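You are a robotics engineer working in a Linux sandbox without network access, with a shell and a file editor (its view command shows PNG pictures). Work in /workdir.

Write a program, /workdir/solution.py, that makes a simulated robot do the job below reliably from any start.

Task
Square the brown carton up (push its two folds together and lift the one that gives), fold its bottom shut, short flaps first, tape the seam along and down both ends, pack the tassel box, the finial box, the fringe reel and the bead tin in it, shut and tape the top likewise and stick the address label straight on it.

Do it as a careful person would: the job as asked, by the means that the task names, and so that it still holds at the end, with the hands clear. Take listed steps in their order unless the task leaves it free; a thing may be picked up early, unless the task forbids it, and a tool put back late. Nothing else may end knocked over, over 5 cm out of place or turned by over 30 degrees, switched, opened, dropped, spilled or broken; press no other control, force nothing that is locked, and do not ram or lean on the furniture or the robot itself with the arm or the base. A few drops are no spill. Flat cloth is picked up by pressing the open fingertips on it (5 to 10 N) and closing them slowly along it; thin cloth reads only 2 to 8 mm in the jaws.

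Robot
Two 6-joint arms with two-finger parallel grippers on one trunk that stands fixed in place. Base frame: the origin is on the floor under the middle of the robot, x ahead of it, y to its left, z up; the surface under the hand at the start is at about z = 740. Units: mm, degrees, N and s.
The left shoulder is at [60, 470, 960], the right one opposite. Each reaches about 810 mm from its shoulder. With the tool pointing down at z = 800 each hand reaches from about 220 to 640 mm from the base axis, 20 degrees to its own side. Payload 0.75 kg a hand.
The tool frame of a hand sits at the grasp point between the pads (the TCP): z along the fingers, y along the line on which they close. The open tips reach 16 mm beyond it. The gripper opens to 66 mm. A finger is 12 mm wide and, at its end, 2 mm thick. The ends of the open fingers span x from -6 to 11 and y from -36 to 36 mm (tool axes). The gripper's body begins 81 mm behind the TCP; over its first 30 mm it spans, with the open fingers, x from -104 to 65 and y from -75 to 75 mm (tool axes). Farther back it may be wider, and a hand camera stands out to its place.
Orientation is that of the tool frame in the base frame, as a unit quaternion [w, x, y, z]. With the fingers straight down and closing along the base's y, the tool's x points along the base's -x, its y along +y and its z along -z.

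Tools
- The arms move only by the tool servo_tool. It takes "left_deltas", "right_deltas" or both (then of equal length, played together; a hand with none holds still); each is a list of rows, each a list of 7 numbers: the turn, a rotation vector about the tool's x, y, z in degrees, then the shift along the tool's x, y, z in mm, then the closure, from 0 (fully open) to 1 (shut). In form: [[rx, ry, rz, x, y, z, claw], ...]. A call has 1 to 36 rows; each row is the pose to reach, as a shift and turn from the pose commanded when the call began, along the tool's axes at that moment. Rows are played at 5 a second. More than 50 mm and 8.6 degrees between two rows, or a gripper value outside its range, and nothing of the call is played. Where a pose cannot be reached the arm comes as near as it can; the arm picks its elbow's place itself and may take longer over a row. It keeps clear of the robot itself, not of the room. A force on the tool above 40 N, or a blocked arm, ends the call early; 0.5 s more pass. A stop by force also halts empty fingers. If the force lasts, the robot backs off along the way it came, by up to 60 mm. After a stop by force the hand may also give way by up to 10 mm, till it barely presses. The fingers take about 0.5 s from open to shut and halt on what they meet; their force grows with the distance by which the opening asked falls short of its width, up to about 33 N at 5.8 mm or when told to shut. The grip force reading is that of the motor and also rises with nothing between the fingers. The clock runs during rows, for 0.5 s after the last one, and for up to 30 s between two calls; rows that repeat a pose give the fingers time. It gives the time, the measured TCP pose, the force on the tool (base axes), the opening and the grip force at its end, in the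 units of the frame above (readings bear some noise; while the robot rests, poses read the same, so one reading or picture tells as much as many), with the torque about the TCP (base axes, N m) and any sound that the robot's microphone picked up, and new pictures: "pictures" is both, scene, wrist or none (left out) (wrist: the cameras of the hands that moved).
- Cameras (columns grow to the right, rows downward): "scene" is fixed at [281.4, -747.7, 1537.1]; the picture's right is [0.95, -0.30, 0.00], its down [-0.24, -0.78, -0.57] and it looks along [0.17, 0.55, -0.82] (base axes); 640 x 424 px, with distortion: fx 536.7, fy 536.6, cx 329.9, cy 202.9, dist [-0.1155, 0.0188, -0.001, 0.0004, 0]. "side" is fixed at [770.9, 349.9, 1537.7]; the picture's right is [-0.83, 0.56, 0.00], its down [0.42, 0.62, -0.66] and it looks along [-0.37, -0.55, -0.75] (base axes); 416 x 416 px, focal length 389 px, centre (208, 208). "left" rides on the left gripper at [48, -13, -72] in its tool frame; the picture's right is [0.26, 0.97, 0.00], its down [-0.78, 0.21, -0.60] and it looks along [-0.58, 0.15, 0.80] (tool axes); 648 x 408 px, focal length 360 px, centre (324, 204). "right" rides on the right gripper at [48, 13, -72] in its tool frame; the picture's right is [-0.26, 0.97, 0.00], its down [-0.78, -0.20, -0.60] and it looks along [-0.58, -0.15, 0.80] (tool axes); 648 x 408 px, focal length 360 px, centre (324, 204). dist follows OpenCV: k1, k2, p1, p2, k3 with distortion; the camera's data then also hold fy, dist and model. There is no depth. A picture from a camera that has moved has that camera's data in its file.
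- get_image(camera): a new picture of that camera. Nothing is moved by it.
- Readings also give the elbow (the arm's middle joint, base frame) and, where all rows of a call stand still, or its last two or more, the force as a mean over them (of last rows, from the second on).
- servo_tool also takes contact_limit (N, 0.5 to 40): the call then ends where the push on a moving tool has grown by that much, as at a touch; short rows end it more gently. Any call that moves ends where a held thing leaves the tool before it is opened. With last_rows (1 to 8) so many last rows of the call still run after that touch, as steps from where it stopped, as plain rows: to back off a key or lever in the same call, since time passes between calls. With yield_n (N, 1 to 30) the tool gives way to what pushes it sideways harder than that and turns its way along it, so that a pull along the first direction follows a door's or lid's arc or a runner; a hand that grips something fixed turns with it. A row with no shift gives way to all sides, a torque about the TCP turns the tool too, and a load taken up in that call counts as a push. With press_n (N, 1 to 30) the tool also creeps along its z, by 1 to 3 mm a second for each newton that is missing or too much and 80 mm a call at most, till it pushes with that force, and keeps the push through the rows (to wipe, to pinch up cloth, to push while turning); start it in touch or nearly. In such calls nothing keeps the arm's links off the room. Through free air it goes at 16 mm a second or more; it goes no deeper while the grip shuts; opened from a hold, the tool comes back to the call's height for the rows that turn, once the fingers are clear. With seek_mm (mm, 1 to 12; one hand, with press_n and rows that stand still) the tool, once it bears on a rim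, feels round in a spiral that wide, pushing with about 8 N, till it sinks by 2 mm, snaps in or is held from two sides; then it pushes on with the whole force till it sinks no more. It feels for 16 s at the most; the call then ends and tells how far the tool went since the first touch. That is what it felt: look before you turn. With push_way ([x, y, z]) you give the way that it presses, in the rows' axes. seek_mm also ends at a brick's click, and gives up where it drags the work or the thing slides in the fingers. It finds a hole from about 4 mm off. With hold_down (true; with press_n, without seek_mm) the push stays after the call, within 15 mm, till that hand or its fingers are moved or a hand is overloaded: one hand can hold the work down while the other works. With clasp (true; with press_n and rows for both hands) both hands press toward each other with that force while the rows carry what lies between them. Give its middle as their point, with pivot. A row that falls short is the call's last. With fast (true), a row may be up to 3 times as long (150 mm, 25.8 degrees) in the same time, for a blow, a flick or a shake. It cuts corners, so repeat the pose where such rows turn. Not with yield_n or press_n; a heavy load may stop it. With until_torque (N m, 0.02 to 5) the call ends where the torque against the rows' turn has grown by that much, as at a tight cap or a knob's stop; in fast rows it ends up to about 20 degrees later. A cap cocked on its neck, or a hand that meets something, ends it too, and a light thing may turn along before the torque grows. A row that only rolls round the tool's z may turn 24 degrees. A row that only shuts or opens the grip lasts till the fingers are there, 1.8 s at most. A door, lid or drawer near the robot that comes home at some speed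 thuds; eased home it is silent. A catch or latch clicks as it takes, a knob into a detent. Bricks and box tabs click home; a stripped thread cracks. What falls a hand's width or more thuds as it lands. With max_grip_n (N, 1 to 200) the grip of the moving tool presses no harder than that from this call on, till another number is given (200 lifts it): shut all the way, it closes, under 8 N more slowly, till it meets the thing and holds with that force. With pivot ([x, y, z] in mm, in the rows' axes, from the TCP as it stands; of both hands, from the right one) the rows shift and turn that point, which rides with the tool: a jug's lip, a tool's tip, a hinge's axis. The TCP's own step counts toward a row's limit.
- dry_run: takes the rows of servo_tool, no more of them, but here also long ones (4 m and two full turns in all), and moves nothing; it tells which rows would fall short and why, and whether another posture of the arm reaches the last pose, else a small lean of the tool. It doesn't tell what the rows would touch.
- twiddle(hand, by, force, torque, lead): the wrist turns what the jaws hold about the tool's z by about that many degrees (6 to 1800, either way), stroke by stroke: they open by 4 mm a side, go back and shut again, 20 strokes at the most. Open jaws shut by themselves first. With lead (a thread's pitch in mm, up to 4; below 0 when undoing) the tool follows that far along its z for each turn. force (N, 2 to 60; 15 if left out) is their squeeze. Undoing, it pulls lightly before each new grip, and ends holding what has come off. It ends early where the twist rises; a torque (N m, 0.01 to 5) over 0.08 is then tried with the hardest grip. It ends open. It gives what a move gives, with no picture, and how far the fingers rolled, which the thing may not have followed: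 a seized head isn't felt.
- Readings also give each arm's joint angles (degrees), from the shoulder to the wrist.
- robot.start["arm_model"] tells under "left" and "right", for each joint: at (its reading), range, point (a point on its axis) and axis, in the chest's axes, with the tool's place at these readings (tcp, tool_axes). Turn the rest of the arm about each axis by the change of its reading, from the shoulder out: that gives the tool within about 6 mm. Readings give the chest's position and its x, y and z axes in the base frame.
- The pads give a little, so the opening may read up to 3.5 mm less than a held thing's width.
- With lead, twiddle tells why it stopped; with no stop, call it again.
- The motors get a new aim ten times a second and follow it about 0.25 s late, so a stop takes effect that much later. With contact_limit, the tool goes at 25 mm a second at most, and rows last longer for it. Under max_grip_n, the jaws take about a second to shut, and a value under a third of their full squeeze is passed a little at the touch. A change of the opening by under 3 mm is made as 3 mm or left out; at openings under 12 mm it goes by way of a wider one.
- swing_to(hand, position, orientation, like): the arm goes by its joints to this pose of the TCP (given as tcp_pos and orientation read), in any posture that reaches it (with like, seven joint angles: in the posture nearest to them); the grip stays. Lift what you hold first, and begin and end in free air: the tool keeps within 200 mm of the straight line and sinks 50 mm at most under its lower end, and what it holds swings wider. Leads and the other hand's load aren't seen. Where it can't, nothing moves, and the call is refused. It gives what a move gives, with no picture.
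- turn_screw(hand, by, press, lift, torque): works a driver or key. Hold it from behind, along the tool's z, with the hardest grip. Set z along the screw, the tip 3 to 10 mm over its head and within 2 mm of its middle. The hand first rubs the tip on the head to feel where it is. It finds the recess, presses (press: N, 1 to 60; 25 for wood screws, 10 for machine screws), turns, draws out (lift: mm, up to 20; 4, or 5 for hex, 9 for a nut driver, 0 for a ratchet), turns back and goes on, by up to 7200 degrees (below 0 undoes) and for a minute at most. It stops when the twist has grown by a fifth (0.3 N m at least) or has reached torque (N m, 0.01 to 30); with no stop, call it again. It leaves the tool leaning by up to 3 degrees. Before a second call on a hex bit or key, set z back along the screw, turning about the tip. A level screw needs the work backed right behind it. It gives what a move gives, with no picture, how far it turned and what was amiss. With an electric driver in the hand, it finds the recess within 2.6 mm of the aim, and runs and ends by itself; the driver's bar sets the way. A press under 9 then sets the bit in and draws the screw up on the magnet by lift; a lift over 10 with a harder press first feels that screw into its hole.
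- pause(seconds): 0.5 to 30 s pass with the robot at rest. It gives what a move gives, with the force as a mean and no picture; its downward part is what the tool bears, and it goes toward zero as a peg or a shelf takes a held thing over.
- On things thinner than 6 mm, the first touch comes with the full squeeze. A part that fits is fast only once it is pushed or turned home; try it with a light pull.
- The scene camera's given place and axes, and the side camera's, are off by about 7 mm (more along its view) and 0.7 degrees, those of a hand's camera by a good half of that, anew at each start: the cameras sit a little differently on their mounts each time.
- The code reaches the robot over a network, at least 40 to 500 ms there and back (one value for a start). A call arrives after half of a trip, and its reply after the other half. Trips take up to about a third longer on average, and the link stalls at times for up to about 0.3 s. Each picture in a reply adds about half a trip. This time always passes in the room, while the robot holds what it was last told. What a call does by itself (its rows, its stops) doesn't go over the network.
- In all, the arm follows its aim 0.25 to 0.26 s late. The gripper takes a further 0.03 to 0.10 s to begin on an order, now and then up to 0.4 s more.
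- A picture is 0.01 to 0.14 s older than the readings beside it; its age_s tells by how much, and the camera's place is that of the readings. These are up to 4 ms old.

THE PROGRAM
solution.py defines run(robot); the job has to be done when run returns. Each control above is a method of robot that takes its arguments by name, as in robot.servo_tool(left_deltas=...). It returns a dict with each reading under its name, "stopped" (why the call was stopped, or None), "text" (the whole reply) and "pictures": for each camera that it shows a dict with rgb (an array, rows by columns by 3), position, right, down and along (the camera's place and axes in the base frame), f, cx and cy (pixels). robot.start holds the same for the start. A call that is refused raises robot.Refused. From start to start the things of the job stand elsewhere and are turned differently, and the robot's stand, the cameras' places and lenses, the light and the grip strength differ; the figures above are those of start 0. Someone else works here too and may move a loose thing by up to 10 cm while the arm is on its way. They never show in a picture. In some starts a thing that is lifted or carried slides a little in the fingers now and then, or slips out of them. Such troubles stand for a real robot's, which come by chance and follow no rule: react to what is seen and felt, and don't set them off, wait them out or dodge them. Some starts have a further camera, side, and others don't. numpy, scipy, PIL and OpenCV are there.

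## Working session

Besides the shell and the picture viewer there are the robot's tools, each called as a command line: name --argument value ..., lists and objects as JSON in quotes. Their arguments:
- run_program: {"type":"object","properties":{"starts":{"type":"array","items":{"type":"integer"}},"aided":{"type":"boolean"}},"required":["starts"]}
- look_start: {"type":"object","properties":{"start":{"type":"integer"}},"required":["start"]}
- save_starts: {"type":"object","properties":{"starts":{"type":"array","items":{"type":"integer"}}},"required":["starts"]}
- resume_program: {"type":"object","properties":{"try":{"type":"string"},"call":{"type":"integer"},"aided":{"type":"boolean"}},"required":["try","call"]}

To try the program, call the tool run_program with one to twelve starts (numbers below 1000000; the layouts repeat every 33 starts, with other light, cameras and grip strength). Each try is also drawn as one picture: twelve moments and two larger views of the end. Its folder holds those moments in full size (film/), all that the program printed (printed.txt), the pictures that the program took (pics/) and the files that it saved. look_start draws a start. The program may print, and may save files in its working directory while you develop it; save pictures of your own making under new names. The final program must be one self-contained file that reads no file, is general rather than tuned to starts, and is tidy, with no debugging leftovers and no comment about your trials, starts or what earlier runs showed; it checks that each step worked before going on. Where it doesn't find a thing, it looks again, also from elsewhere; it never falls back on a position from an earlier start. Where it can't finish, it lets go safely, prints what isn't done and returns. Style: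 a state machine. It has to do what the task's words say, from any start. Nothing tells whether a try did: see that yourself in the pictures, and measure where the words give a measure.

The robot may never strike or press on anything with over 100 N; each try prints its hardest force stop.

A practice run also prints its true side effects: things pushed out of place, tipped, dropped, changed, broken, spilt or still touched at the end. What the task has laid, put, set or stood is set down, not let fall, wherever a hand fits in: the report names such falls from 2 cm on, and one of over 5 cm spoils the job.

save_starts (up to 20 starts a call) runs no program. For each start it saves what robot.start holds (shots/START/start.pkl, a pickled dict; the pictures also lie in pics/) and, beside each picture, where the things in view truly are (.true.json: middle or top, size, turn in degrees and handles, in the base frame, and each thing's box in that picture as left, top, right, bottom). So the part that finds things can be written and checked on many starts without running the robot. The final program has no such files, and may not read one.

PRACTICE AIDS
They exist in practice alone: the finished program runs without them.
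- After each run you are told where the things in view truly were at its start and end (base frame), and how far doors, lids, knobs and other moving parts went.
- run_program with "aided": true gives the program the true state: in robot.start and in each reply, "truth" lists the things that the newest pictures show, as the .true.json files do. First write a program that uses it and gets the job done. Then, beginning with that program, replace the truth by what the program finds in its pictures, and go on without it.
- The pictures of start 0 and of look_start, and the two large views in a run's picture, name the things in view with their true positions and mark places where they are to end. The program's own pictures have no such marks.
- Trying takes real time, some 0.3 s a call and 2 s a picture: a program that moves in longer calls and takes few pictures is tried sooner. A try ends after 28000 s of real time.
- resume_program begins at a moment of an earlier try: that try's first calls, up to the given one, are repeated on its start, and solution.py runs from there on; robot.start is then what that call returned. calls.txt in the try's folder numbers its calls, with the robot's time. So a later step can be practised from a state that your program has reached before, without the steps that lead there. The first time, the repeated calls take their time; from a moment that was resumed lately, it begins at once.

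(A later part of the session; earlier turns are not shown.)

```bash
cd /workdir; cat > truth.py <<'E'
import json,glob,pickle,sys
def things(s):
    T={}
    for f in glob.glob(f'/workdir/shots/{s}/pics/*.true.json'):
        for t in json.load(open(f))['things']: T.setdefault(t['name'],t)
    return T
if __name__=='__main__':
    for s in range(33):
        T=things(s)
        if not T: continue
        st=pickle.load(open(f'shots/{s}/start.pkl','rb'))
        print(s,list(st['pictures']),st['chest position'],st['chest axes'][0],st['left_tcp_pos'],st['right_tcp_pos'])
        for n,t in T.items():
            if 'flap' in n or 'wall' in n: continue
            print('   ',n,t.get('centre',t.get('top')),t.get('size'),t.get('yaw'),t.get('tilt'),t.get('foot_top_z'),t.get('handles',''))
E
python3 truth.py | head -150
```

```text
0 ['scene', 'right', 'left', 'side'] [0.0, 0.0, 960.0] [1.0, 0.0004, 0.0] [349.9, 41.3, 976.0] [349.9, -228.5, 1043.6]
    brown carton [435.0, -215.0, 742.0] [240.0, 101.0, 4.0] -90.0 0 [740.0, 743.0] 
    tassel box [320.0, -10.0, 755.0] [90.0, 48.0, 30.0] -2.0 0 [740.0, 770.0] 
    brown carton inside [390.0, -215.0, 828.0] [228.0, 158.0] -90.0 None None 
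    finial box [403.0, 46.0, 757.0] [75.0, 45.0, 35.0] 93.0 0 [740.0, 775.0] 
    fringe reel [416.0, -36.0, 759.0] [54.0, 54.0, 38.0] -8.0 0 [740.0, 778.0] 
    bead tin [416.0, 168.0, 757.0] [54.0, 54.0, 34.0] 120.0 0 [740.0, 774.0] 
    address label [540.0, 30.0, 815.0] [76.0, 114.0, 0.0] -90.0 0 [814.0, 816.0] 
    label feeder [566.0, 30.0, 777.0] [120.0, 118.0, 75.0] -90.0 0 [740.0, 815.0] 
1 ['scene', 'right', 'left', 'side'] [-0.2, -0.3, 959.9] [1.0, 0.0, 0.0] [314.3, 163.1, 1071.3] [321.9, -145.0, 1009.8]
    brown carton [485.0, -115.0, 742.0] [240.0, 101.0, 4.0] -90.0 0 [740.0, 743.0] 
    tassel box [329.0, 63.0, 755.0] [90.0, 48.0, 30.0] 105.0 0 [740.0, 770.0] 
    brown carton inside [440.0, -115.0, 828.0] [228.0, 158.0] -90.0 None None 
    finial box [423.0, 146.0, 757.0] [75.0, 45.0, 35.0] -171.0 0 [740.0, 775.0] 
    fringe reel [537.0, 74.0, 759.0] [54.0, 54.0, 38.0] 151.0 0 [740.0, 778.0] 
    bead tin [382.0, 258.0, 757.0] [54.0, 54.0, 34.0] -120.0 0 [740.0, 774.0] 
    address label [531.0, 193.0, 815.0] [76.0, 114.0, 0.0] -78.0 0 [814.0, 816.0] 
2 ['scene', 'right', 'left', 'side'] [-0.2, 0.1, 960.0] [1.0, 0.0, 0.0] [340.9, 91.6, 987.3] [313.2, -163.1, 1073.2]
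    tassel box [284.0, 7.0, 755.0] [90.0, 48.0, 30.0] 96.0 0 [740.0, 770.0] 
    brown carton inside [460.0, -179.0, 828.0] [228.0, 158.0] -100.0 None None 
    finial box [383.0, 15.0, 757.0] [75.0, 45.0, 35.0] -130.0 0 [740.0, 775.0] 
    fringe reel [376.0, 284.0, 759.0] [54.0, 54.0, 38.0] -137.0 0 [740.0, 778.0] 
    bead tin [343.0, 122.0, 757.0] [54.0, 54.0, 34.0] 140.0 0 [740.0, 774.0] 
    address label [510.0, 83.0, 815.0] [76.0, 114.0, 0.0] -111.0 0 [814.0, 816.0] 
    label feeder [534.0, 74.0, 777.0] [120.0, 118.0, 75.0] -111.0 0 [740.0, 815.0] 
3 ['scene', 'right', 'left', 'side'] [0.0, 0.0, 960.2] [1.0, 0.0, 0.0] [282.9, 60.3, 1051.1] [336.7, -247.7, 1026.4]
    brown carton [386.0, -198.0, 742.0] [240.0, 101.0, 4.0] -74.0 0 [740.0, 743.0] 
    tassel box [387.0, 140.0, 755.0] [90.0, 48.0, 30.0] 95.0 0 [740.0, 770.0] 
    brown carton inside [343.0, -211.0, 828.0] [228.0, 158.0] -74.0 None None 
    finial box [305.0, 8.0, 757.0] [75.0, 45.0, 35.0] -101.0 0 [740.0, 775.0] 
    fringe reel [281.0, 139.0, 759.0] [54.0, 54.0, 38.0] 21.0 0 [740.0, 778.0] 
    bead tin [426.0, 30.0, 757.0] [54.0, 54.0, 34.0] 106.0 0 [740.0, 774.0] 
    address label [524.0, 100.0, 815.0] [76.0, 114.0, 0.0] -82.0 0 [814.0, 816.0] 
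    label feeder [550.0, 103.0, 777.0] [120.0, 118.0, 75.0] -82.0 0 [740.0, 815.0] 
4 ['scene', 'right', 'left', 'side'] [0.1, -0.1, 960.0] [1.0, 0.0, 0.0] [283.4, 58.9, 1072.8] [409.1, -303.0, 992.2]
    brown carton [484.0, -269.0, 742.0] [240.0, 101.0, 4.0] -79.0 0 [740.0, 743.0] 
    tassel box [321.0, -124.0, 755.0] [90.0, 48.0, 30.0] -1.0 0 [740.0, 770.0] 
    brown carton inside [440.0, -277.0, 828.0] [228.0, 158.0] -79.0 None None 
    finial box [307.0, 62.0, 757.0] [75.0, 45.0, 35.0] 97.0 0 [740.0, 775.0] 
    fringe reel [505.0, 170.0, 759.0] [54.0, 54.0, 38.0] -1.0 0 [740.0, 778.0] 
    bead tin [411.0, 60.0, 757.0] [54.0, 54.0, 34.0] 74.0 0 [740.0, 774.0] 
    address label [515.0, 11.0, 815.0] [76.0, 114.0, 0.0] -87.0 0 [814.0, 816.0] 
5 ['scene', 'right', 'left', 'side'] [0.0, 0.2, 960.0] [1.0, 0.0, 0.0] [326.4, 136.7, 1036.9] [365.4, -201.9, 1031.2]
    brown carton [485.0, -165.0, 742.0] [240.0, 101.0, 4.0] -90.0 0 [740.0, 743.0] 
    tassel box [337.0, 8.0, 755.0] [90.0, 48.0, 30.0] 41.0 0 [740.0, 770.0] 
    brown carton inside [440.0, -165.0, 828.0] [228.0, 158.0] -90.0 None None 
    finial box [376.0, 153.0, 757.0] [75.0, 45.0, 35.0] -154.0 0 [740.0, 775.0] 
    fringe reel [458.0, 59.0, 759.0] [54.0, 54.0, 38.0] 89.0 0 [740.0, 778.0] 
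    bead tin [528.0, 212.0, 757.0] [54.0, 54.0, 34.0] 35.0 0 [740.0, 774.0] 
    address label [590.0, 80.0, 815.0] [76.0, 114.0, 0.0] -90.0 0 [814.0, 816.0] 
6 ['scene', 'right', 'left', 'side'] [0.1, -0.0, 960.0] [1.0, 0.0004, 0.0] [270.5, 103.8, 1066.1] [360.6, -210.5, 1034.2]
    brown carton [409.0, -126.0, 742.0] [240.0, 101.0, 4.0] -73.0 0 [740.0, 743.0] 
    tassel box [350.0, 70.0, 755.0] [90.0, 48.0, 30.0] -109.0 0 [740.0, 770.0] 
    brown carton inside [366.0, -139.0, 828.0] [228.0, 158.0] -73.0 None None 
    finial box [370.0, 190.0, 757.0] [75.0, 45.0, 35.0] -118.0 0 [740.0, 775.0] 
    fringe reel [504.0, 56.0, 759.0] [54.0, 54.0, 38.0] 79.0 0 [740.0, 778.0] 
    bead tin [479.0, 147.0, 757.0] [54.0, 54.0, 34.0] 157.0 0 [740.0, 774.0] 
    address label [617.0, 153.0, 815.0] [76.0, 114.0, 0.0] -56.0 0 [814.0, 816.0] 
    leaflet [752.0, -176.0, 873.0] [420.0, 193.0, 265.0] -96.0 0 [740.0, 1005.0] 
7 ['scene', 'right', 'left', 'side'] [0.1, 0.1, 960.0] [1.0, 0.0, 0.0] [269.0, 108.2, 1074.3] [365.7, -201.3, 984.1]
    brown carton [461.0, -154.0, 742.0] [240.0, 101.0, 4.0] -98.0 0 [740.0, 743.0] 
    tassel box [345.0, 42.0, 755.0] [90.0, 48.0, 30.0] 170.0 0 [740.0, 770.0] 
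    brown carton inside [416.0, -148.0, 828.0] [228.0, 158.0] -98.0 None None 
    finial box [318.0, 248.0, 757.0] [75.0, 45.0, 35.0] 74.0 0 [740.0, 775.0] 
    fringe reel [439.0, 51.0, 759.0] [54.0, 54.0, 38.0] 179.0 0 [740.0, 778.0] 
    bead tin [434.0, 249.0, 757.0] [54.0, 54.0, 34.0] -46.0 0 [740.0, 774.0] 
    address label [546.0, 135.0, 815.0] [76.0, 114.0, 0.0] -65.0 0 [814.0, 816.0] 
    red tape gun [485.0, -524.0, 769.0] [307.0, 125.0, 58.0] -4.0 0 [740.0, 798.0] [[391.0, -535.0, 769.0]]
8 ['scene', 'right', 'left', 'side'] [-0.1, -0.1, 960.0] [1.0, 0.0004, 0.0] [337.5, 103.0, 992.8] [263.5, -120.6, 1074.3]
    tassel box [447.0, 123.0, 755.0] [90.0, 48.0, 30.0] -85.0 0 [740.0, 770.0] 
    brown carton inside [448.0, -154.0, 828.0] [228.0, 158.0] -101.0 None None 
    finial box [339.0, 137.0, 757.0] [75.0, 45.0, 35.0] 140.0 0 [740.0, 775.0] 
    fringe reel [474.0, 19.0, 759.0] [54.0, 54.0, 38.0] -69.0 0 [740.0, 778.0] 
    bead tin [457.0, 229.0, 757.0] [54.0, 54.0, 34.0] 92.0 0 [740.0, 774.0] 
    address label [590.0, 80.0, 815.0] [76.0, 114.0, 0.0] -90.0 0 [814.0, 816.0] 
    label feeder [616.0, 80.0, 777.0] [120.0, 118.0, 75.0] -90.0 0 [740.0, 815.0] 
9 ['scene', 'right', 'left', 'side'] [0.0, 0.1, 960.0] [1.0, 0.0, 0.0] [343.2, 82.4, 1039.7] [383.5, -321.6, 1044.0]
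    brown carton [554.0, -282.0, 742.0] [240.0, 101.0, 4.0] -81.0 0 [740.0, 743.0] 
    tassel box [414.0, -39.0, 755.0] [90.0, 48.0, 30.0] 142.0 0 [740.0, 770.0] 
    brown carton inside [510.0, -288.0, 828.0] [228.0, 158.0] -81.0 None None 
    finial box [413.0, 156.0, 757.0] [75.0, 45.0, 35.0] -126.0 0 [740.0, 775.0] 
    fringe reel [323.0, 133.0, 759.0] [54.0, 54.0, 38.0] -106.0 0 [740.0, 778.0] 
    bead tin [548.0, 14.0, 757.0] [54.0, 54.0, 34.0] 92.0 0 [740.0, 774.0] 
    address label [629.0, -56.0, 815.0] [76.0, 114.0, 0.0] -92.0 0 [814.0, 816.0] 
10 ['scene', 'right', 'left', 'side'] [-0.0, 0.1, 960.1] [1.0, 0.0004, 0.0] [345.8, 73.6, 1018.2] [377.9, -267.2, 1051.8]
    brown carton [485.0, -165.0, 742.0] [240.0, 101.0, 4.0] -90.0 0 [740.0, 743.0] 
    tassel box [346.0, 2.0, 755.0] [90.0, 48.0, 30.0] -172.0 0 [740.0, 770.0] 
    brown carton inside [440.0, -165.0, 828.0] [228.0, 158.0] -90.0 None None 
    finial box [375.0, 125.0, 757.0] [75.0, 45.0, 35.0] 3.0 0 [740.0, 775.0] 
    fringe reel [489.0, -3.0, 759.0] [54.0, 54.0, 38.0] 93.0 0 [740.0, 778.0] 
    bead tin [409.0, 202.0, 757.0] [54.0, 54.0, 34.0] -25.0 0 [740.0, 774.0] 
    address label [590.0, 80.0, 815.0] [76.0, 114.0, 0.0] -90.0 0 [814.0, 816.0] 
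    label feeder [616.0, 80.0, 777.0] [120.0, 118.0, 75.0] -90.0 0 [740.0, 815.0] 
11 ['scene', 'right', 'left', 'side'] [0.0, 0.2, 959.9] [1.0, 0.0, 0.0] [350.9, 32.5, 1008.3] [405.0, -336.9, 1022.0]
    brown carton [362.0, -247.0, 742.0] [240.0, 101.0, 4.0] -94.0 0 [740.0, 743.0] 
    tassel box [318.0, 35.0, 755.0] [90.0, 48.0, 30.0] -85.0 0 [740.0, 770.0] 
    brown carton inside [318.0, -245.0, 828.0] [228.0, 158.0] -94.0 None None 
    finial box [367.0, 208.0, 757.0] [75.0, 45.0, 35.0] 102.0 0 [740.0, 775.0] 
    fringe reel [466.0, -31.0, 759.0] [54.0, 54.0, 38.0] -88.0 0 [740.0, 778.0] 
    bead tin [419.0, 108.0, 757.0] [54.0, 54.0, 34.0] 124.0 0 [740.0, 774.0] 
    address label [574.0, 25.0, 815.0] [76.0, 114.0, 0.0] -71.0 0 [814.0, 816.0] 
12 ['scene', 'right', 'left', 'side'] [0.0, -0.1, 959.9] [1.0, 0.0, 0.0] [282.9, 59.4, 1057.5] [395.6, -321.0, 998.1]
    brown carton [435.0, -215.0, 742.0] [240.0, 101.0, 4.0] -90.0 0 [740.0, 743.0] 
    tassel box [320.0, -10.0, 755.0] [90.0, 48.0, 30.0] -2.0 0 [740.0, 770.0] 
    brown carton inside [390.0, -215.0, 828.0] [228.0, 158.0] -90.0 None None 
    finial box [325.0, 75.0, 757.0] [75.0, 45.0, 35.0] 3.0 0 [740.0, 775.0] 
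    fringe reel [303.0, 159.0, 759.0] [54.0, 54.0, 38.0] -68.0 0 [740.0, 778.0] 
    bead tin [405.0, 177.0, 757.0] [54.0, 54.0, 34.0] 175.0 0 [740.0, 774.0] 
    address label [540.0, 30.0, 815.0] [76.0, 114.0, 0.0] -90.0 0 [814.0, 816.0] 
13 ['scene', 'right', 'left', 'side'] [-0.0, 0.0, 960.0] [1.0, 0.0, 0.0] [332.7, 120.6, 1043.7] [367.0, -199.5, 1038.3]
    brown carton [443.0, -169.0, 742.0] [240.0, 101.0, 4.0] -89.0 0 [740.0, 743.0] 
    tassel box [393.0, 243.0, 755.0] [90.0, 48.0, 30.0] -72.0 0 [740.0, 770.0] 
    brown carton inside [398.0, -169.0, 828.0] [228.0, 158.0] -89.0 None None 
    finial box [361.0, 32.0, 757.0] [75.0, 45.0, 35.0] -76.0 0 [740.0, 775.0] 
    fringe reel [445.0, 4.0, 759.0] [54.0, 54.0, 38.0] -127.0 0 [740.0, 778.0] 
    bead tin [447.0, 101.0, 757.0] [54.0, 54.0, 34.0] -93.0 0 [740.0, 774.0] 
    address label [576.0, 50.0, 815.0] [76.0, 114.0, 0.0] -71.0 0 [814.0, 816.0] 
14 ['scene', 'right', 'left', 'side'] [-0.1, 0.1, 960.1] [1.0, 0.0, 0.0] [288.3, 13.5, 1054.9] [418.1, -295.6, 973.6]
    brown carton [402.0, -228.0, 742.0] [240.0, 101.0, 4.0] -81.0 0 [740.0, 743.0] 
    tassel box [303.0, -23.0, 755.0] [90.0, 48.0, 30.0] -83.0 0 [740.0, 770.0] 
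    brown carton inside [358.0, -236.0, 828.0] [228.0, 158.0] -81.0 None None 
    finial box [299.0, 90.0, 757.0] [75.0, 45.0, 35.0] -127.0 0 [740.0, 775.0] 
    fringe reel [419.0, -32.0, 759.0] [54.0, 54.0, 38.0] 16.0 0 [740.0, 778.0] 
    bead tin [392.0, 109.0, 757.0] [54.0, 54.0, 34.0] -77.0 0 [740.0, 774.0] 
    address label [541.0, 40.0, 815.0] [76.0, 114.0, 0.0] -122.0 0 [814.0, 816.0] 
15 ['scene', 'right', 'left', 'side'] [0.3, -0.0, 960.0] [1.0, 0.0004, 0.0] [336.7, 104.3, 978.4] [338.5, -245.8, 1070.0]
    tassel box [286.0, 13.0, 755.0] [90.0, 48.0, 30.0] 88.0 0 [740.0, 770.0] 
    brown carton inside [472.0, -206.0, 828.0] [228.0, 158.0] -85.0 None None 
    finial box [379.0, 65.0, 757.0] [75.0, 45.0, 35.0] 19.0 0 [740.0, 775.0] 
    fringe reel [445.0, -21.0, 759.0] [54.0, 54.0, 38.0] -8.0 0 [740.0, 778.0] 
    bead tin [445.0, 197.0, 757.0] [54.0, 54.0, 34.0] -27.0 0 [740.0, 774.0] 
    address label [573.0, 32.0, 815.0] [76.0, 114.0, 0.0] -83.0 0 [814.0, 816.0] 
    label feeder [599.0, 35.0, 777.0] [120.0, 118.0, 75.0] -83.0 0 [740.0, 815.0] 
16 ['scene', 'right', 'left', 'side'] [-0.1, -0.0, 959.9] [1.0, 0.0004, 0.0] [349.0, 50.4, 977.5] [391.1, -280.7, 1000.7]
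    brown carton [361.0, -197.0, 742.0] [240.0, 101.0, 4.0] -76.0 0 [740.0, 743.0] 
    tassel box [317.0, 7.0, 755.0] [90.0, 48.0, 30.0] 57.0 0 [740.0, 770.0] 
    brown carton inside [318.0, -208.0, 828.0] [228.0, 158.0] -76.0 None None 
    finial box [318.0, 140.0, 757.0] [75.0, 45.0, 35.0] -17.0 0 [740.0, 775.0] 
    fringe reel [426.0, 39.0, 759.0] [54.0, 54.0, 38.0] -143.0 0 [740.0, 778.0] 
    bead tin [419.0, 237.0, 757.0] [54.0, 54.0, 34.0] -19.0 0 [740.0, 774.0] 
    address label [559.0, 98.0, 815.0] [76.0, 114.0, 0.0] -79.0 0 [814.0, 816.0] 
17 ['scene', 'right', 'left', 'side'] [-0.2, -0.1, 960.0] [1.0, 0.0004, 0.0] [374.8, 184.2, 1011.1] [372.5, -187.8, 1014.6]
    brown carton [425.0, -108.0, 742.0] [240.0, 101.0, 4.0] -88.0 0 [740.0, 743.0] 
    tassel box [306.0, 80.0, 755.0] [90.0, 48.0, 30.0] -57.0 0 [740.0, 770.0] 
    brown carton inside [381.0, -110.0, 828.0] [228.0, 158.0] -88.0 None None 
    finial box [469.0, 182.0, 757.0] [75.0, 45.0, 35.0] -80.0 0 [740.0, 775.0] 
    fringe reel [482.0, 82.0, 759.0] [54.0, 54.0, 38.0] 108.0 0 [740.0, 778.0] 
    bead tin [311.0, 283.0, 757.0] [54.0, 54.0, 34.0] -62.0 0 [740.0, 774.0] 
    address label [579.0, 127.0, 815.0] [76.0, 114.0, 0.0] -79.0 0 [814.0, 816.0] 
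18 ['scene', 'right', 'left', 'side'] [0.3, -0.0, 960.0] [1.0, 0.0, 0.0] [363.5, 207.5, 1046.4] [389.2, -147.8, 972.5]
```

```bash
cd /workdir; python3 truth.py | grep -E "tape gun|leaflet|^[0-9]|carton \[" | cut -c1-150 | awk '{ if ($1 ~ /^[0-9]/) printf "\n%s %s:", $1, $5; else printf "%s", $0 }' | sed 's/\[240.0, 101.0, 4.0\]//; s/\[740.0, 743.0\]//' ; echo
cat > solution.py <<'E'
import numpy as np, os, sys, time
from scipy.spatial.transform import Rotation as Rot
def qR(q): return Rot.from_quat([q[1],q[2],q[3],q[0]]).as_matrix()
def Rq(R):
    q=Rot.from_matrix(R).as_quat(); return [q[3],q[0],q[1],q[2]]
DOWN=np.diag([-1.,1,-1])
def rz(a): return Rot.from_euler('z',a,degrees=True).as_matrix()
def ry(a): return Rot.from_euler('y',a,degrees=True).as_matrix()
def run(robot):
    print(os.getcwd(), os.listdir('.'), os.path.exists('/workdir/truth.py'), [a for a in dir(robot) if not a.startswith('_')])
    print(robot.start.keys())
    for t in robot.start.get('truth',[]): print(t)
    def sw(h,p,R):
        try:
            r=robot.swing_to(hand=h,position=list(map(float,p)),orientation=list(map(float,Rq(R))))
            print(r['text'])
        except robot.Refused as e: print('refused',e)
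    sw('left',[350,250,1000],DOWN)
    sw('right',[480,-200,1000],ry(-25)@DOWN)
    r=robot.get_image(camera='right'); print(r['text'], r.keys())
    sw('right',[560,-120,990],ry(-25)@DOWN)
    r=robot.get_image(camera='right')
    sw('right',[560,-270,990],ry(-25)@DOWN)
    r=robot.get_image(camera='right')
    sw('right',[560,-200,900],ry(-25)@DOWN)
    r=robot.get_image(camera='right')
    sw('right',[400,-580,950],ry(10)@DOWN)
    r=robot.get_image(camera='right')
    sw('right',[480,-580,870],ry(10)@DOWN)
    r=robot.get_image(camera='right')
    sw('right',[560,-560,850],ry(10)@DOWN)
    r=robot.get_image(camera='right')
    r=robot.servo_tool(right_deltas=[[0,0,0,0,0,-20,0],[0,0,0,0,0,-40,0]],pictures='both'); print(r['text']); print({k:v for k,v in r.items() if k not in('pictures','text')})
    r=robot.dry_run(right_deltas=[[0,0,0,0,0,-20,0],[0,0,0,-900,0,-40,0]]); print(r)
E
```

```text
0 'side']:    brown carton [435.0, -215.0, 742.0]  -90.0 0  
1 'side']:    brown carton [485.0, -115.0, 742.0]  -90.0 0  
2 'side']:
3 'side']:    brown carton [386.0, -198.0, 742.0]  -74.0 0  
4 'side']:    brown carton [484.0, -269.0, 742.0]  -79.0 0  
5 'side']:    brown carton [485.0, -165.0, 742.0]  -90.0 0  
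6 'side']:    brown carton [409.0, -126.0, 742.0]  -73.0 0      leaflet [752.0, -176.0, 873.0] [420.0, 193.0, 265.0] -96.0 0 [740.0, 1005.0] 
7 'side']:    brown carton [461.0, -154.0, 742.0]  -98.0 0      red tape gun [485.0, -524.0, 769.0] [307.0, 125.0, 58.0] -4.0 0 [740.0, 798.0] [[391.0, -535.0, 769.0]]
8 'side']:
9 'side']:    brown carton [554.0, -282.0, 742.0]  -81.0 0  
10 'side']:    brown carton [485.0, -165.0, 742.0]  -90.0 0  
11 'side']:    brown carton [362.0, -247.0, 742.0]  -94.0 0  
12 'side']:    brown carton [435.0, -215.0, 742.0]  -90.0 0  
13 'side']:    brown carton [443.0, -169.0, 742.0]  -89.0 0  
14 'side']:    brown carton [402.0, -228.0, 742.0]  -81.0 0  
15 'side']:
16 'side']:    brown carton [361.0, -197.0, 742.0]  -76.0 0  
17 'side']:    brown carton [425.0, -108.0, 742.0]  -88.0 0  
18 'side']:    brown carton [435.0, -115.0, 742.0]  -90.0 0  
19 'side']:    brown carton [414.0, -144.0, 742.0]  -70.0 0  
20 'side']:    brown carton [394.0, -109.0, 742.0]  -94.0 0  
21 'side']:    brown carton [438.0, -93.0, 742.0]  -85.0 0  
22 'side']:    brown carton [488.0, -203.0, 742.0]  -90.0 0  
```

run_program --starts '[0]' --aided true

```text
start 0: the program ran to its end; ended at 16 s after 17 calls; force stops 0; side effects: none; picture: runs/003_start0/film.png
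truly, at the start (base frame, mm): brown carton middle [435.0, -215.0, 742.0], turned -90.0 degrees; tassel box middle [320.0, -10.0, 755.0], turned -2.0 degrees; brown carton inside top [390.0, -215.0, 828.0], turned -90.0 degrees; finial box middle [403.0, 46.0, 757.0], turned 93.0 degrees; fringe reel middle [416.0, -36.0, 759.0], turned -8.0 degrees; bead tin middle [416.0, 168.0, 757.0], turned 120.0 degrees; address label middle [540.0, 30.0, 815.0], turned -90.0 degrees; label feeder middle [566.0, 30.0, 777.0], turned -90.0 degrees; brown carton left bottom flap middle [345.0, -180.0, 749.0], turned to 0.0 degrees (shut 90.0, open 0.0); brown carton front bottom flap middle [341.0, -215.0, 742.0], turned to 0.0 degrees (shut 90.0, open 0.0); brown carton left wall middle [435.0, -180.0, 749.0], turned to 2.0 degrees (shut 90.0, open 0.0); brown carton back bottom flap middle [341.0, -385.0, 752.0], turned to 0.0 degrees (shut 90.0, open 0.0); brown carton back wall middle [435.0, -385.0, 752.0], turned to 178.0 degrees (shut 90.0, open 0.0); brown carton left top flap middle [525.0, -180.0, 749.0], turned to 0.0 degrees (shut 90.0, open 0.0); brown carton front top flap middle [529.0, -215.0, 742.0], turned to 0.0 degrees (shut 90.0, open 0.0); brown carton right bottom flap middle [345.0, -420.0, 745.0], turned to -0.0 degrees (shut 90.0, open 0.0)
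truly, at the end (base frame, mm): brown carton middle [435.0, -215.0, 742.0], turned -90.0 degrees; tassel box middle [320.0, -10.0, 755.0], turned -2.0 degrees; brown carton inside top [390.0, -215.0, 828.0], turned -90.0 degrees; finial box middle [403.0, 46.0, 757.0], turned 93.0 degrees; fringe reel middle [416.0, -36.0, 759.0], turned -8.0 degrees; bead tin middle [416.0, 168.0, 757.0], turned 120.0 degrees; address label middle [540.0, 30.0, 815.0], turned -90.0 degrees; red tape gun middle [459.0, -633.0, 769.0], turned 5.0 degrees; brown carton right top flap middle [525.0, -420.0, 745.0], turned to -0.0 degrees (shut 90.0, open 0.0); brown carton back top flap middle [529.0, -385.0, 752.0], turned to 0.0 degrees (shut 90.0, open 0.0); brown carton right wall middle [435.0, -420.0, 745.0], turned to 2.0 degrees (shut 90.0, open 0.0); brown carton back wall middle [435.0, -385.0, 752.0], turned to 178.0 degrees (shut 90.0, open 0.0); brown carton right bottom flap middle [345.0, -420.0, 745.0], turned to -0.0 degrees (shut 90.0, open 0.0); brown carton back bottom flap middle [341.0, -385.0, 752.0], turned to 0.0 degrees (shut 90.0, open 0.0); leaflet middle [794.0, -300.0, 873.0], turned -90.0 degrees; brown carton front top flap middle [529.0, -215.0, 742.0], turned to 0.0 degrees (shut 90.0, open 0.0)
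truly, parts that move: brown carton left bottom flap turns from 90 (shut) to 0 (open) degrees: 0 at the start, 0 to 0 on the way, 0 at the end; brown carton front bottom flap turns from 90 (shut) to 0 (open) degrees: 0 at the start, 0 to 0 on the way, 0 at the end; brown carton left wall turns from 90 (shut) to 0 (open) degrees: 2 at the start, 2 to 2 on the way, 2 at the end; brown carton back bottom flap turns from 90 (shut) to 0 (open) degrees: 0 at the start, 0 to 0 on the way, 0 at the end; brown carton back wall turns from 90 (shut) to 0 (open) degrees: 178 at the start, 178 to 178 on the way, 178 at the end; brown carton left top flap turns from 90 (shut) to 0 (open) degrees: 0 at the start, 0 to 0 on the way, 0 at the end; brown carton front top flap turns from 90 (shut) to 0 (open) degrees: 0 at the start, 0 to 0 on the way, 0 at the end; brown carton right bottom flap turns from 90 (shut) to 0 (open) degrees: -0 at the start, -0 to -0 on the way, -0 at the end
n carton inside', 'top': [390.0, -215.0, 828.0], 'size': [228.0, 158.0], 'yaw': -90.0}, {'name': 'finial box', 'centre': [403.0, 46.0, 757.0], 'size': [75.0, 45.0, 35.0], 'yaw': 93.0, 'tilt': 0, 'foot_top_z': [740.0, 775.0]}, {'name': 'fringe reel', 'centre': [416.0, -36.0, 759.0], 'size': [54.0, 54.0, 38.0], 'yaw': -8.0, 'tilt': 0, 'foot_top_z': [740.0, 778.0]}, {'name': 'bead tin', 'centre': [416.0, 168.0, 757.0], 'size': [54.0, 54.0, 34.0], 'yaw': 120.0, 'tilt': 0, 'foot_top_z': [740.0, 774.0]}, {'name': 'address label', 'centre': [540.0, 30.0, 815.0], 'size': [76.0, 114.0, 0.0], 'yaw': -90.0, 'tilt': 0, 'foot_top_z': [814.0, 816.0]}, {'name': 'red tape gun', 'centre': [459.0, -633.0, 769.0], 'size': [307.0, 125.0, 58.0], 'yaw': 5.0, 'tilt': 0, 'foot_top_z': [740.0, 798.0], 'handles': [[367.0, -658.0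, 769.0]]}, {'name': 'brown carton right top flap', 'centre': [525.0, -420.0, 745.0], 'handles': [[560.0, -420.0, 745.0]], 'moves': 'turns', 'axis': [0.0, -1.0, 0.03], 'pivot': [482.0, -420.0, 745.0], 'now': -0.0, 'shut_open': [90.0, 0.0]}, {'name': 'brown carton back top flap', 'centre': [529.0, -385.0, 752.0], 'handles': [[564.0, -385.0, 752.0]], 'moves': 'turns', 'axis': [0.0, 1.0, 0.0], 'pivot': [486.0, -385.0, 752.0], 'now': 0.0, 'shut_open': [90.0, 0.0]}, {'name': 'brown carton right wall', 'centre': [435.0, -420.0, 745.0], 'moves': 'turns', 'axis': [-1.0, 0.0, 0.0], 'pivot': [435.0, -335.0, 743.0], 'now': 2.0, 'shut_open': [90.0, 0.0]}, {'name': 'brown carton back wall', 'centre': [435.0, -385.0, 752.0], 'moves': 'turns', 'axis': [-1.0, 0.0, 0.0], 'pivot': [435.0, -505.0, 750.0], 'now': 178.0, 'shut_open': [90.0, 0.0]}, {'name': 'brown carton right bottom flap', 'centre': [345.0, -420.0, 745.0], 'handles': [[310.0, -393.0, 744.0]], 'moves': 'turns', 'axis': [0.0, 1.0, -0.03], 'pivot': [388.0, -420.0, 745.0], 'now': -0.0, 'shut_open': [90.0, 0.0]}, {'name': 'brown carton back bottom flap', 'centre': [341.0, -385.0, 752.0], 'handles': [[307.0, -424.0, 752.0]], 'moves': 'turns', 'axis': [0.0, -1.0, 0.0], 'pivot': [384.0, -385.0, 752.0], 'now': 0.0, 'shut_open': [90.0, 0.0]}, {'name': 'leaflet', 'centre': [794.0, -300.0, 873.0], 'size': [420.0, 193.0, 265.0], 'yaw': -90.0, 'tilt': 0, 'foot_top_z': [740.0, 1005.0]}, {'name': 'brown carton front top flap', 'centre': [529.0, -215.0, 742.0], 'handles': [[564.0, -215.0, 742.0]], 'moves': 'turns', 'axis': [0.0, -1.0, 0.0], 'pivot': [486.0, -215.0, 742.0], 'now': 0.0, 'shut_open': [90.0, 0.0]}], 'pictures': {}}
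```

```bash
cd /workdir; ls -R runs/003_start0; cat runs/003_start0/calls.txt | cut -c1-250; grep -v "^{'name" runs/003_start0/printed.txt | cut -c1-900 | head -70
```

```text
runs/003_start0:
calls.txt
film
film.png
pics
printed.txt
solution.py

runs/003_start0/film:
00_0s.png
01_0s.png
02_5s.png
03_5s.png
04_5s.png
05_11s.png
06_11s.png
07_16s.png
08_16s.png
09_16s.png
10_16s.png
11_16s.png

runs/003_start0/pics:
000_left.json
000_left.png
000_right.json
000_right.png
000_scene.json
000_scene.png
000_side.json
000_side.png
003_right.json
003_right.png
006_right.json
006_right.png
008_right.json
008_right.png
010_right.json
010_right.png
013_right.json
013_right.png
015_right.json
015_right.png
017_right.json
017_right.png
018_right.json
018_right.png
018_scene.json
018_scene.png
1 1.8 s swing_to
2 3.2 s swing_to
3 3.5 s get_image
4 5.3 s swing_to
5 5.5 s get_image
6 7.2 s swing_to
7 7.5 s get_image
8 8.7 s swing_to
9 8.9 s get_image
10 10.9 s swing_to
11 11.2 s get_image
12 12.6 s swing_to
13 12.8 s get_image
14 14.3 s swing_to
15 14.5 s get_image
16 15.8 s servo_tool
17 16.2 s dry_run
/workdir/runs/003_start0 ['.link', 'solution.py', 'printed.txt', 'pics'] True ['Refused', 'start']
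dict_keys(['stopped', 'text', 'time', 'left_tcp_pos', 'left_orientation', 'left_ft_force', 'left_moment', 'left_finger_gap', 'left_grip_force', 'left_joint angles', 'left_elbow', 'right_tcp_pos', 'right_orientation', 'right_ft_force', 'right_moment', 'right_finger_gap', 'right_grip_force', 'right_joint angles', 'right_elbow', 'chest position', 'chest axes', 'truth', 'pictures', 'arm_model'])
time: 1.8
left_tcp_pos: [349.6, 248.4, 990.8]
left_orientation: [-0.011, 0.002, 1.0, 0.008]
left_ft_force: [7.9, -7.1, 2.1]
left_moment: [0.02, 0.1, 0.11]
left_finger_gap: 66.0
left_grip_force: 0.1
left_joint angles: [37.4, 3.4, 0.0, 99.1, 0.1, 79.1, 37.1]
left_elbow: [122.2, 423.0, 1256.1]
right_tcp_pos: [349.8, -228.5, 1043.7]
right_orientation: [-0.008, -0.001, 1.0, -0.006]
right_ft_force: [-2.6, -1.8, -1.3]
right_moment: [0.0, -0.12, -0.04]
right_finger_gap: 66.0
right_grip_force: 0.1
right_joint angles: [39.8, 4.2, 0.0, 87.9, 0.0, 89.0, 39.6]
right_elbow: [123.1, -417.9, 1254.7]
chest position: [0.0, 0.0, 960.0]
chest axes: [[1.0, 0.0, 0.0], [0.0, 1.0, 0.0], [0.0, 0.0, 1.0]]
time: 3.2
left_tcp_pos: [349.1, 248.9, 990.4]
left_orientation: [-0.012, 0.002, 1.0, 0.008]
left_ft_force: [7.2, -7.5, 1.7]
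left_moment: [0.03, 0.12, 0.09]
left_finger_gap: 66.0
left_grip_force: 0.1
left_joint angles: [37.4, 3.3, 0.0, 99.3, 0.1, 79.0, 37.1]
left_elbow: [121.0, 422.9, 1256.0]
right_tcp_pos: [474.6, -201.0, 990.0]
right_orientation: [0.202, -0.005, 0.979, -0.007]
right_ft_force: [-7.5, -6.6, -1.9]
right_moment: [0.0, 0.12, 0.03]
right_finger_gap: 66.0
right_grip_force: 0.0
right_joint angles: [39.0, 15.5, 0.0, 86.0, -17.0, 61.5, 44.3]
right_elbow: [167.0, -383.9, 1232.9]
chest position: [0.0, 0.0, 960.0]
chest axes: [[1.0, 0.0, 0.0], [0.0, 1.0, 0.0], [0.0, 0.0, 1.0]]
taken dict_keys(['stopped', 'text', 'taken', 'truth', 'pictures'])
time: 5.3
left_tcp_pos: [349.1, 249.3, 990.6]
left_orientation: [-0.012, 0.002, 1.0, 0.008]
left_ft_force: [7.0, -5.9, 1.3]
left_moment: [0.06, 0.09, 0.1]
left_finger_gap: 66.0
left_grip_force: 0.1
left_joint angles: [37.3, 3.3, 0.0, 99.4, 0.1, 79.0, 37.1]
left_elbow: [121.0, 422.9, 1256.0]
right_tcp_pos: [559.3, -124.2, 977.6]
right_orientation: [0.205, 0.004, 0.979, -0.01]
right_ft_force: [-13.5, -11.9, -4.0]
right_moment: [0.03, -0.17, -0.14]
right_finger_gap: 66.0
right_grip_force: 0.0
right_joint angles: [39.9, 42.5, 0.0, 43.7, -16.3, 76.5, 41.6]
right_elbow: [249.1, -311.9, 1141.0]
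chest position: [0.0, 0.0, 960.0]
chest axes: [[1.0, 0.0, 0.0], [0.0, 1.0, 0.0], [0.0, 0.0, 1.0]]
time: 7.2
left_tcp_pos: [349.0, 249.5, 990.6]
left_orientation: [-0.012, 0.002, 1.0, 0.008]
left_ft_force: [6.3, -5.6, 0.7]
left_moment: [0.02, 0.09, 0.11]
left_finger_gap: 66.0
left_grip_force: 0.2
left_joint angles: [37.3, 3.3, 0.0, 99.4, 0.1, 79.0, 37.1]
left_elbow: [121.1, 424.1, 1256.0]
right_tcp_pos: [559.4, -269.0, 971.2]
```

```bash
cd /workdir; cat > mont.py <<'E'
import sys
from PIL import Image, ImageDraw
def mont(out,files,cols=2,scale=1.0):
    ims=[Image.open(f).convert('RGB') for f in files]
    ims=[i.resize((int(i.width*scale),int(i.height*scale)),Image.LANCZOS) for i in ims]
    w=max(i.width for i in ims);h=max(i.height for i in ims)
    rows=(len(ims)+cols-1)//cols
    W=Image.new('RGB',(w*cols,h*rows))
    d=ImageDraw.Draw(W)
    for k,i in enumerate(ims):
        W.paste(i,((k%cols)*w,(k//cols)*h)); d.text(((k%cols)*w+3,(k//cols)*h+3),'/'.join(files[k].split('/')[-3:]).replace('/pics','').replace('.png',''),fill=(255,255,0))
    W.save(out)
if __name__=='__main__':
    mont(sys.argv[1],sys.argv[4:],int(sys.argv[2]),float(sys.argv[3]))
E
P=runs/003_start0/pics; python3 mont.py v/a.png 2 1.5 $P/003_right.png $P/006_right.png $P/008_right.png $P/010_right.png;  python3 mont.py v/b.png 2 1.5 $P/013_right.png $P/015_right.png $P/017_right.png $P/018_scene.png; tail -22 runs/003_start0/printed.txt | cut -c1-400
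```

```text
time: 15.8
left_tcp_pos: [348.6, 249.9, 990.6]
left_orientation: [-0.011, 0.002, 1.0, 0.008]
left_ft_force: [4.7, -4.1, 0.1]
left_moment: [0.02, 0.07, 0.1]
left_finger_gap: 66.0
left_grip_force: 0.0
left_joint angles: [37.3, 3.2, 0.0, 99.6, 0.1, 78.9, 37.0]
left_elbow: [119.9, 423.9, 1255.9]
right_tcp_pos: [563.8, -562.5, 879.4]
right_orientation: [-0.098, -0.001, 0.995, 0.001]
right_ft_force: [-14.1, 0.1, 0.1]
right_moment: [-0.07, -0.04, 0.11]
right_finger_gap: 66.0
right_grip_force: 0.1
right_joint angles: [-9.7, 45.4, 0.0, 54.8, -1.8, 91.0, -9.6]
right_elbow: [312.2, -513.1, 1127.8]
right joints allow a turn about the tool's z of: [180.0, -160.0]
chest position: [0.0, 0.0, 960.0]
chest axes: [[1.0, 0.0, 0.0], [0.0, 1.0, 0.0], [0.0, 0.0, 1.0]]
{'stopped': None, 'time': 15.8, 'left_tcp_pos': [348.6, 249.9, 990.6], 'left_orientation': [-0.011, 0.002, 1.0, 0.008], 'left_ft_force': [4.7, -4.1, 0.1], 'left_moment': [0.02, 0.07, 0.1], 'left_finger_gap': 66.0, 'left_grip_force': 0.0, 'left_joint angles': [37.3, 3.2, 0.0, 99.6, 0.1, 78.9, 37.0], 'left_elbow': [119.9, 423.9, 1255.9], 'right_tcp_pos': [563.8, -562.5, 879.4], 'right_orientation': 
{'stopped': None, 'text': 'right hand would fall short: row 2 (row 2: the arm is stretched; short by 864.0 mm and 0.0 degrees; no clear posture reaches the last pose from here)', 'right hand would fall short': 'row 2 (row 2: the arm is stretched; short by 864.0 mm and 0.0 degrees; no clear posture reaches the last pose from here)', 'truth': [{'name': 'brown carton', 'centre': [435.0, -215.0, 742.0
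```

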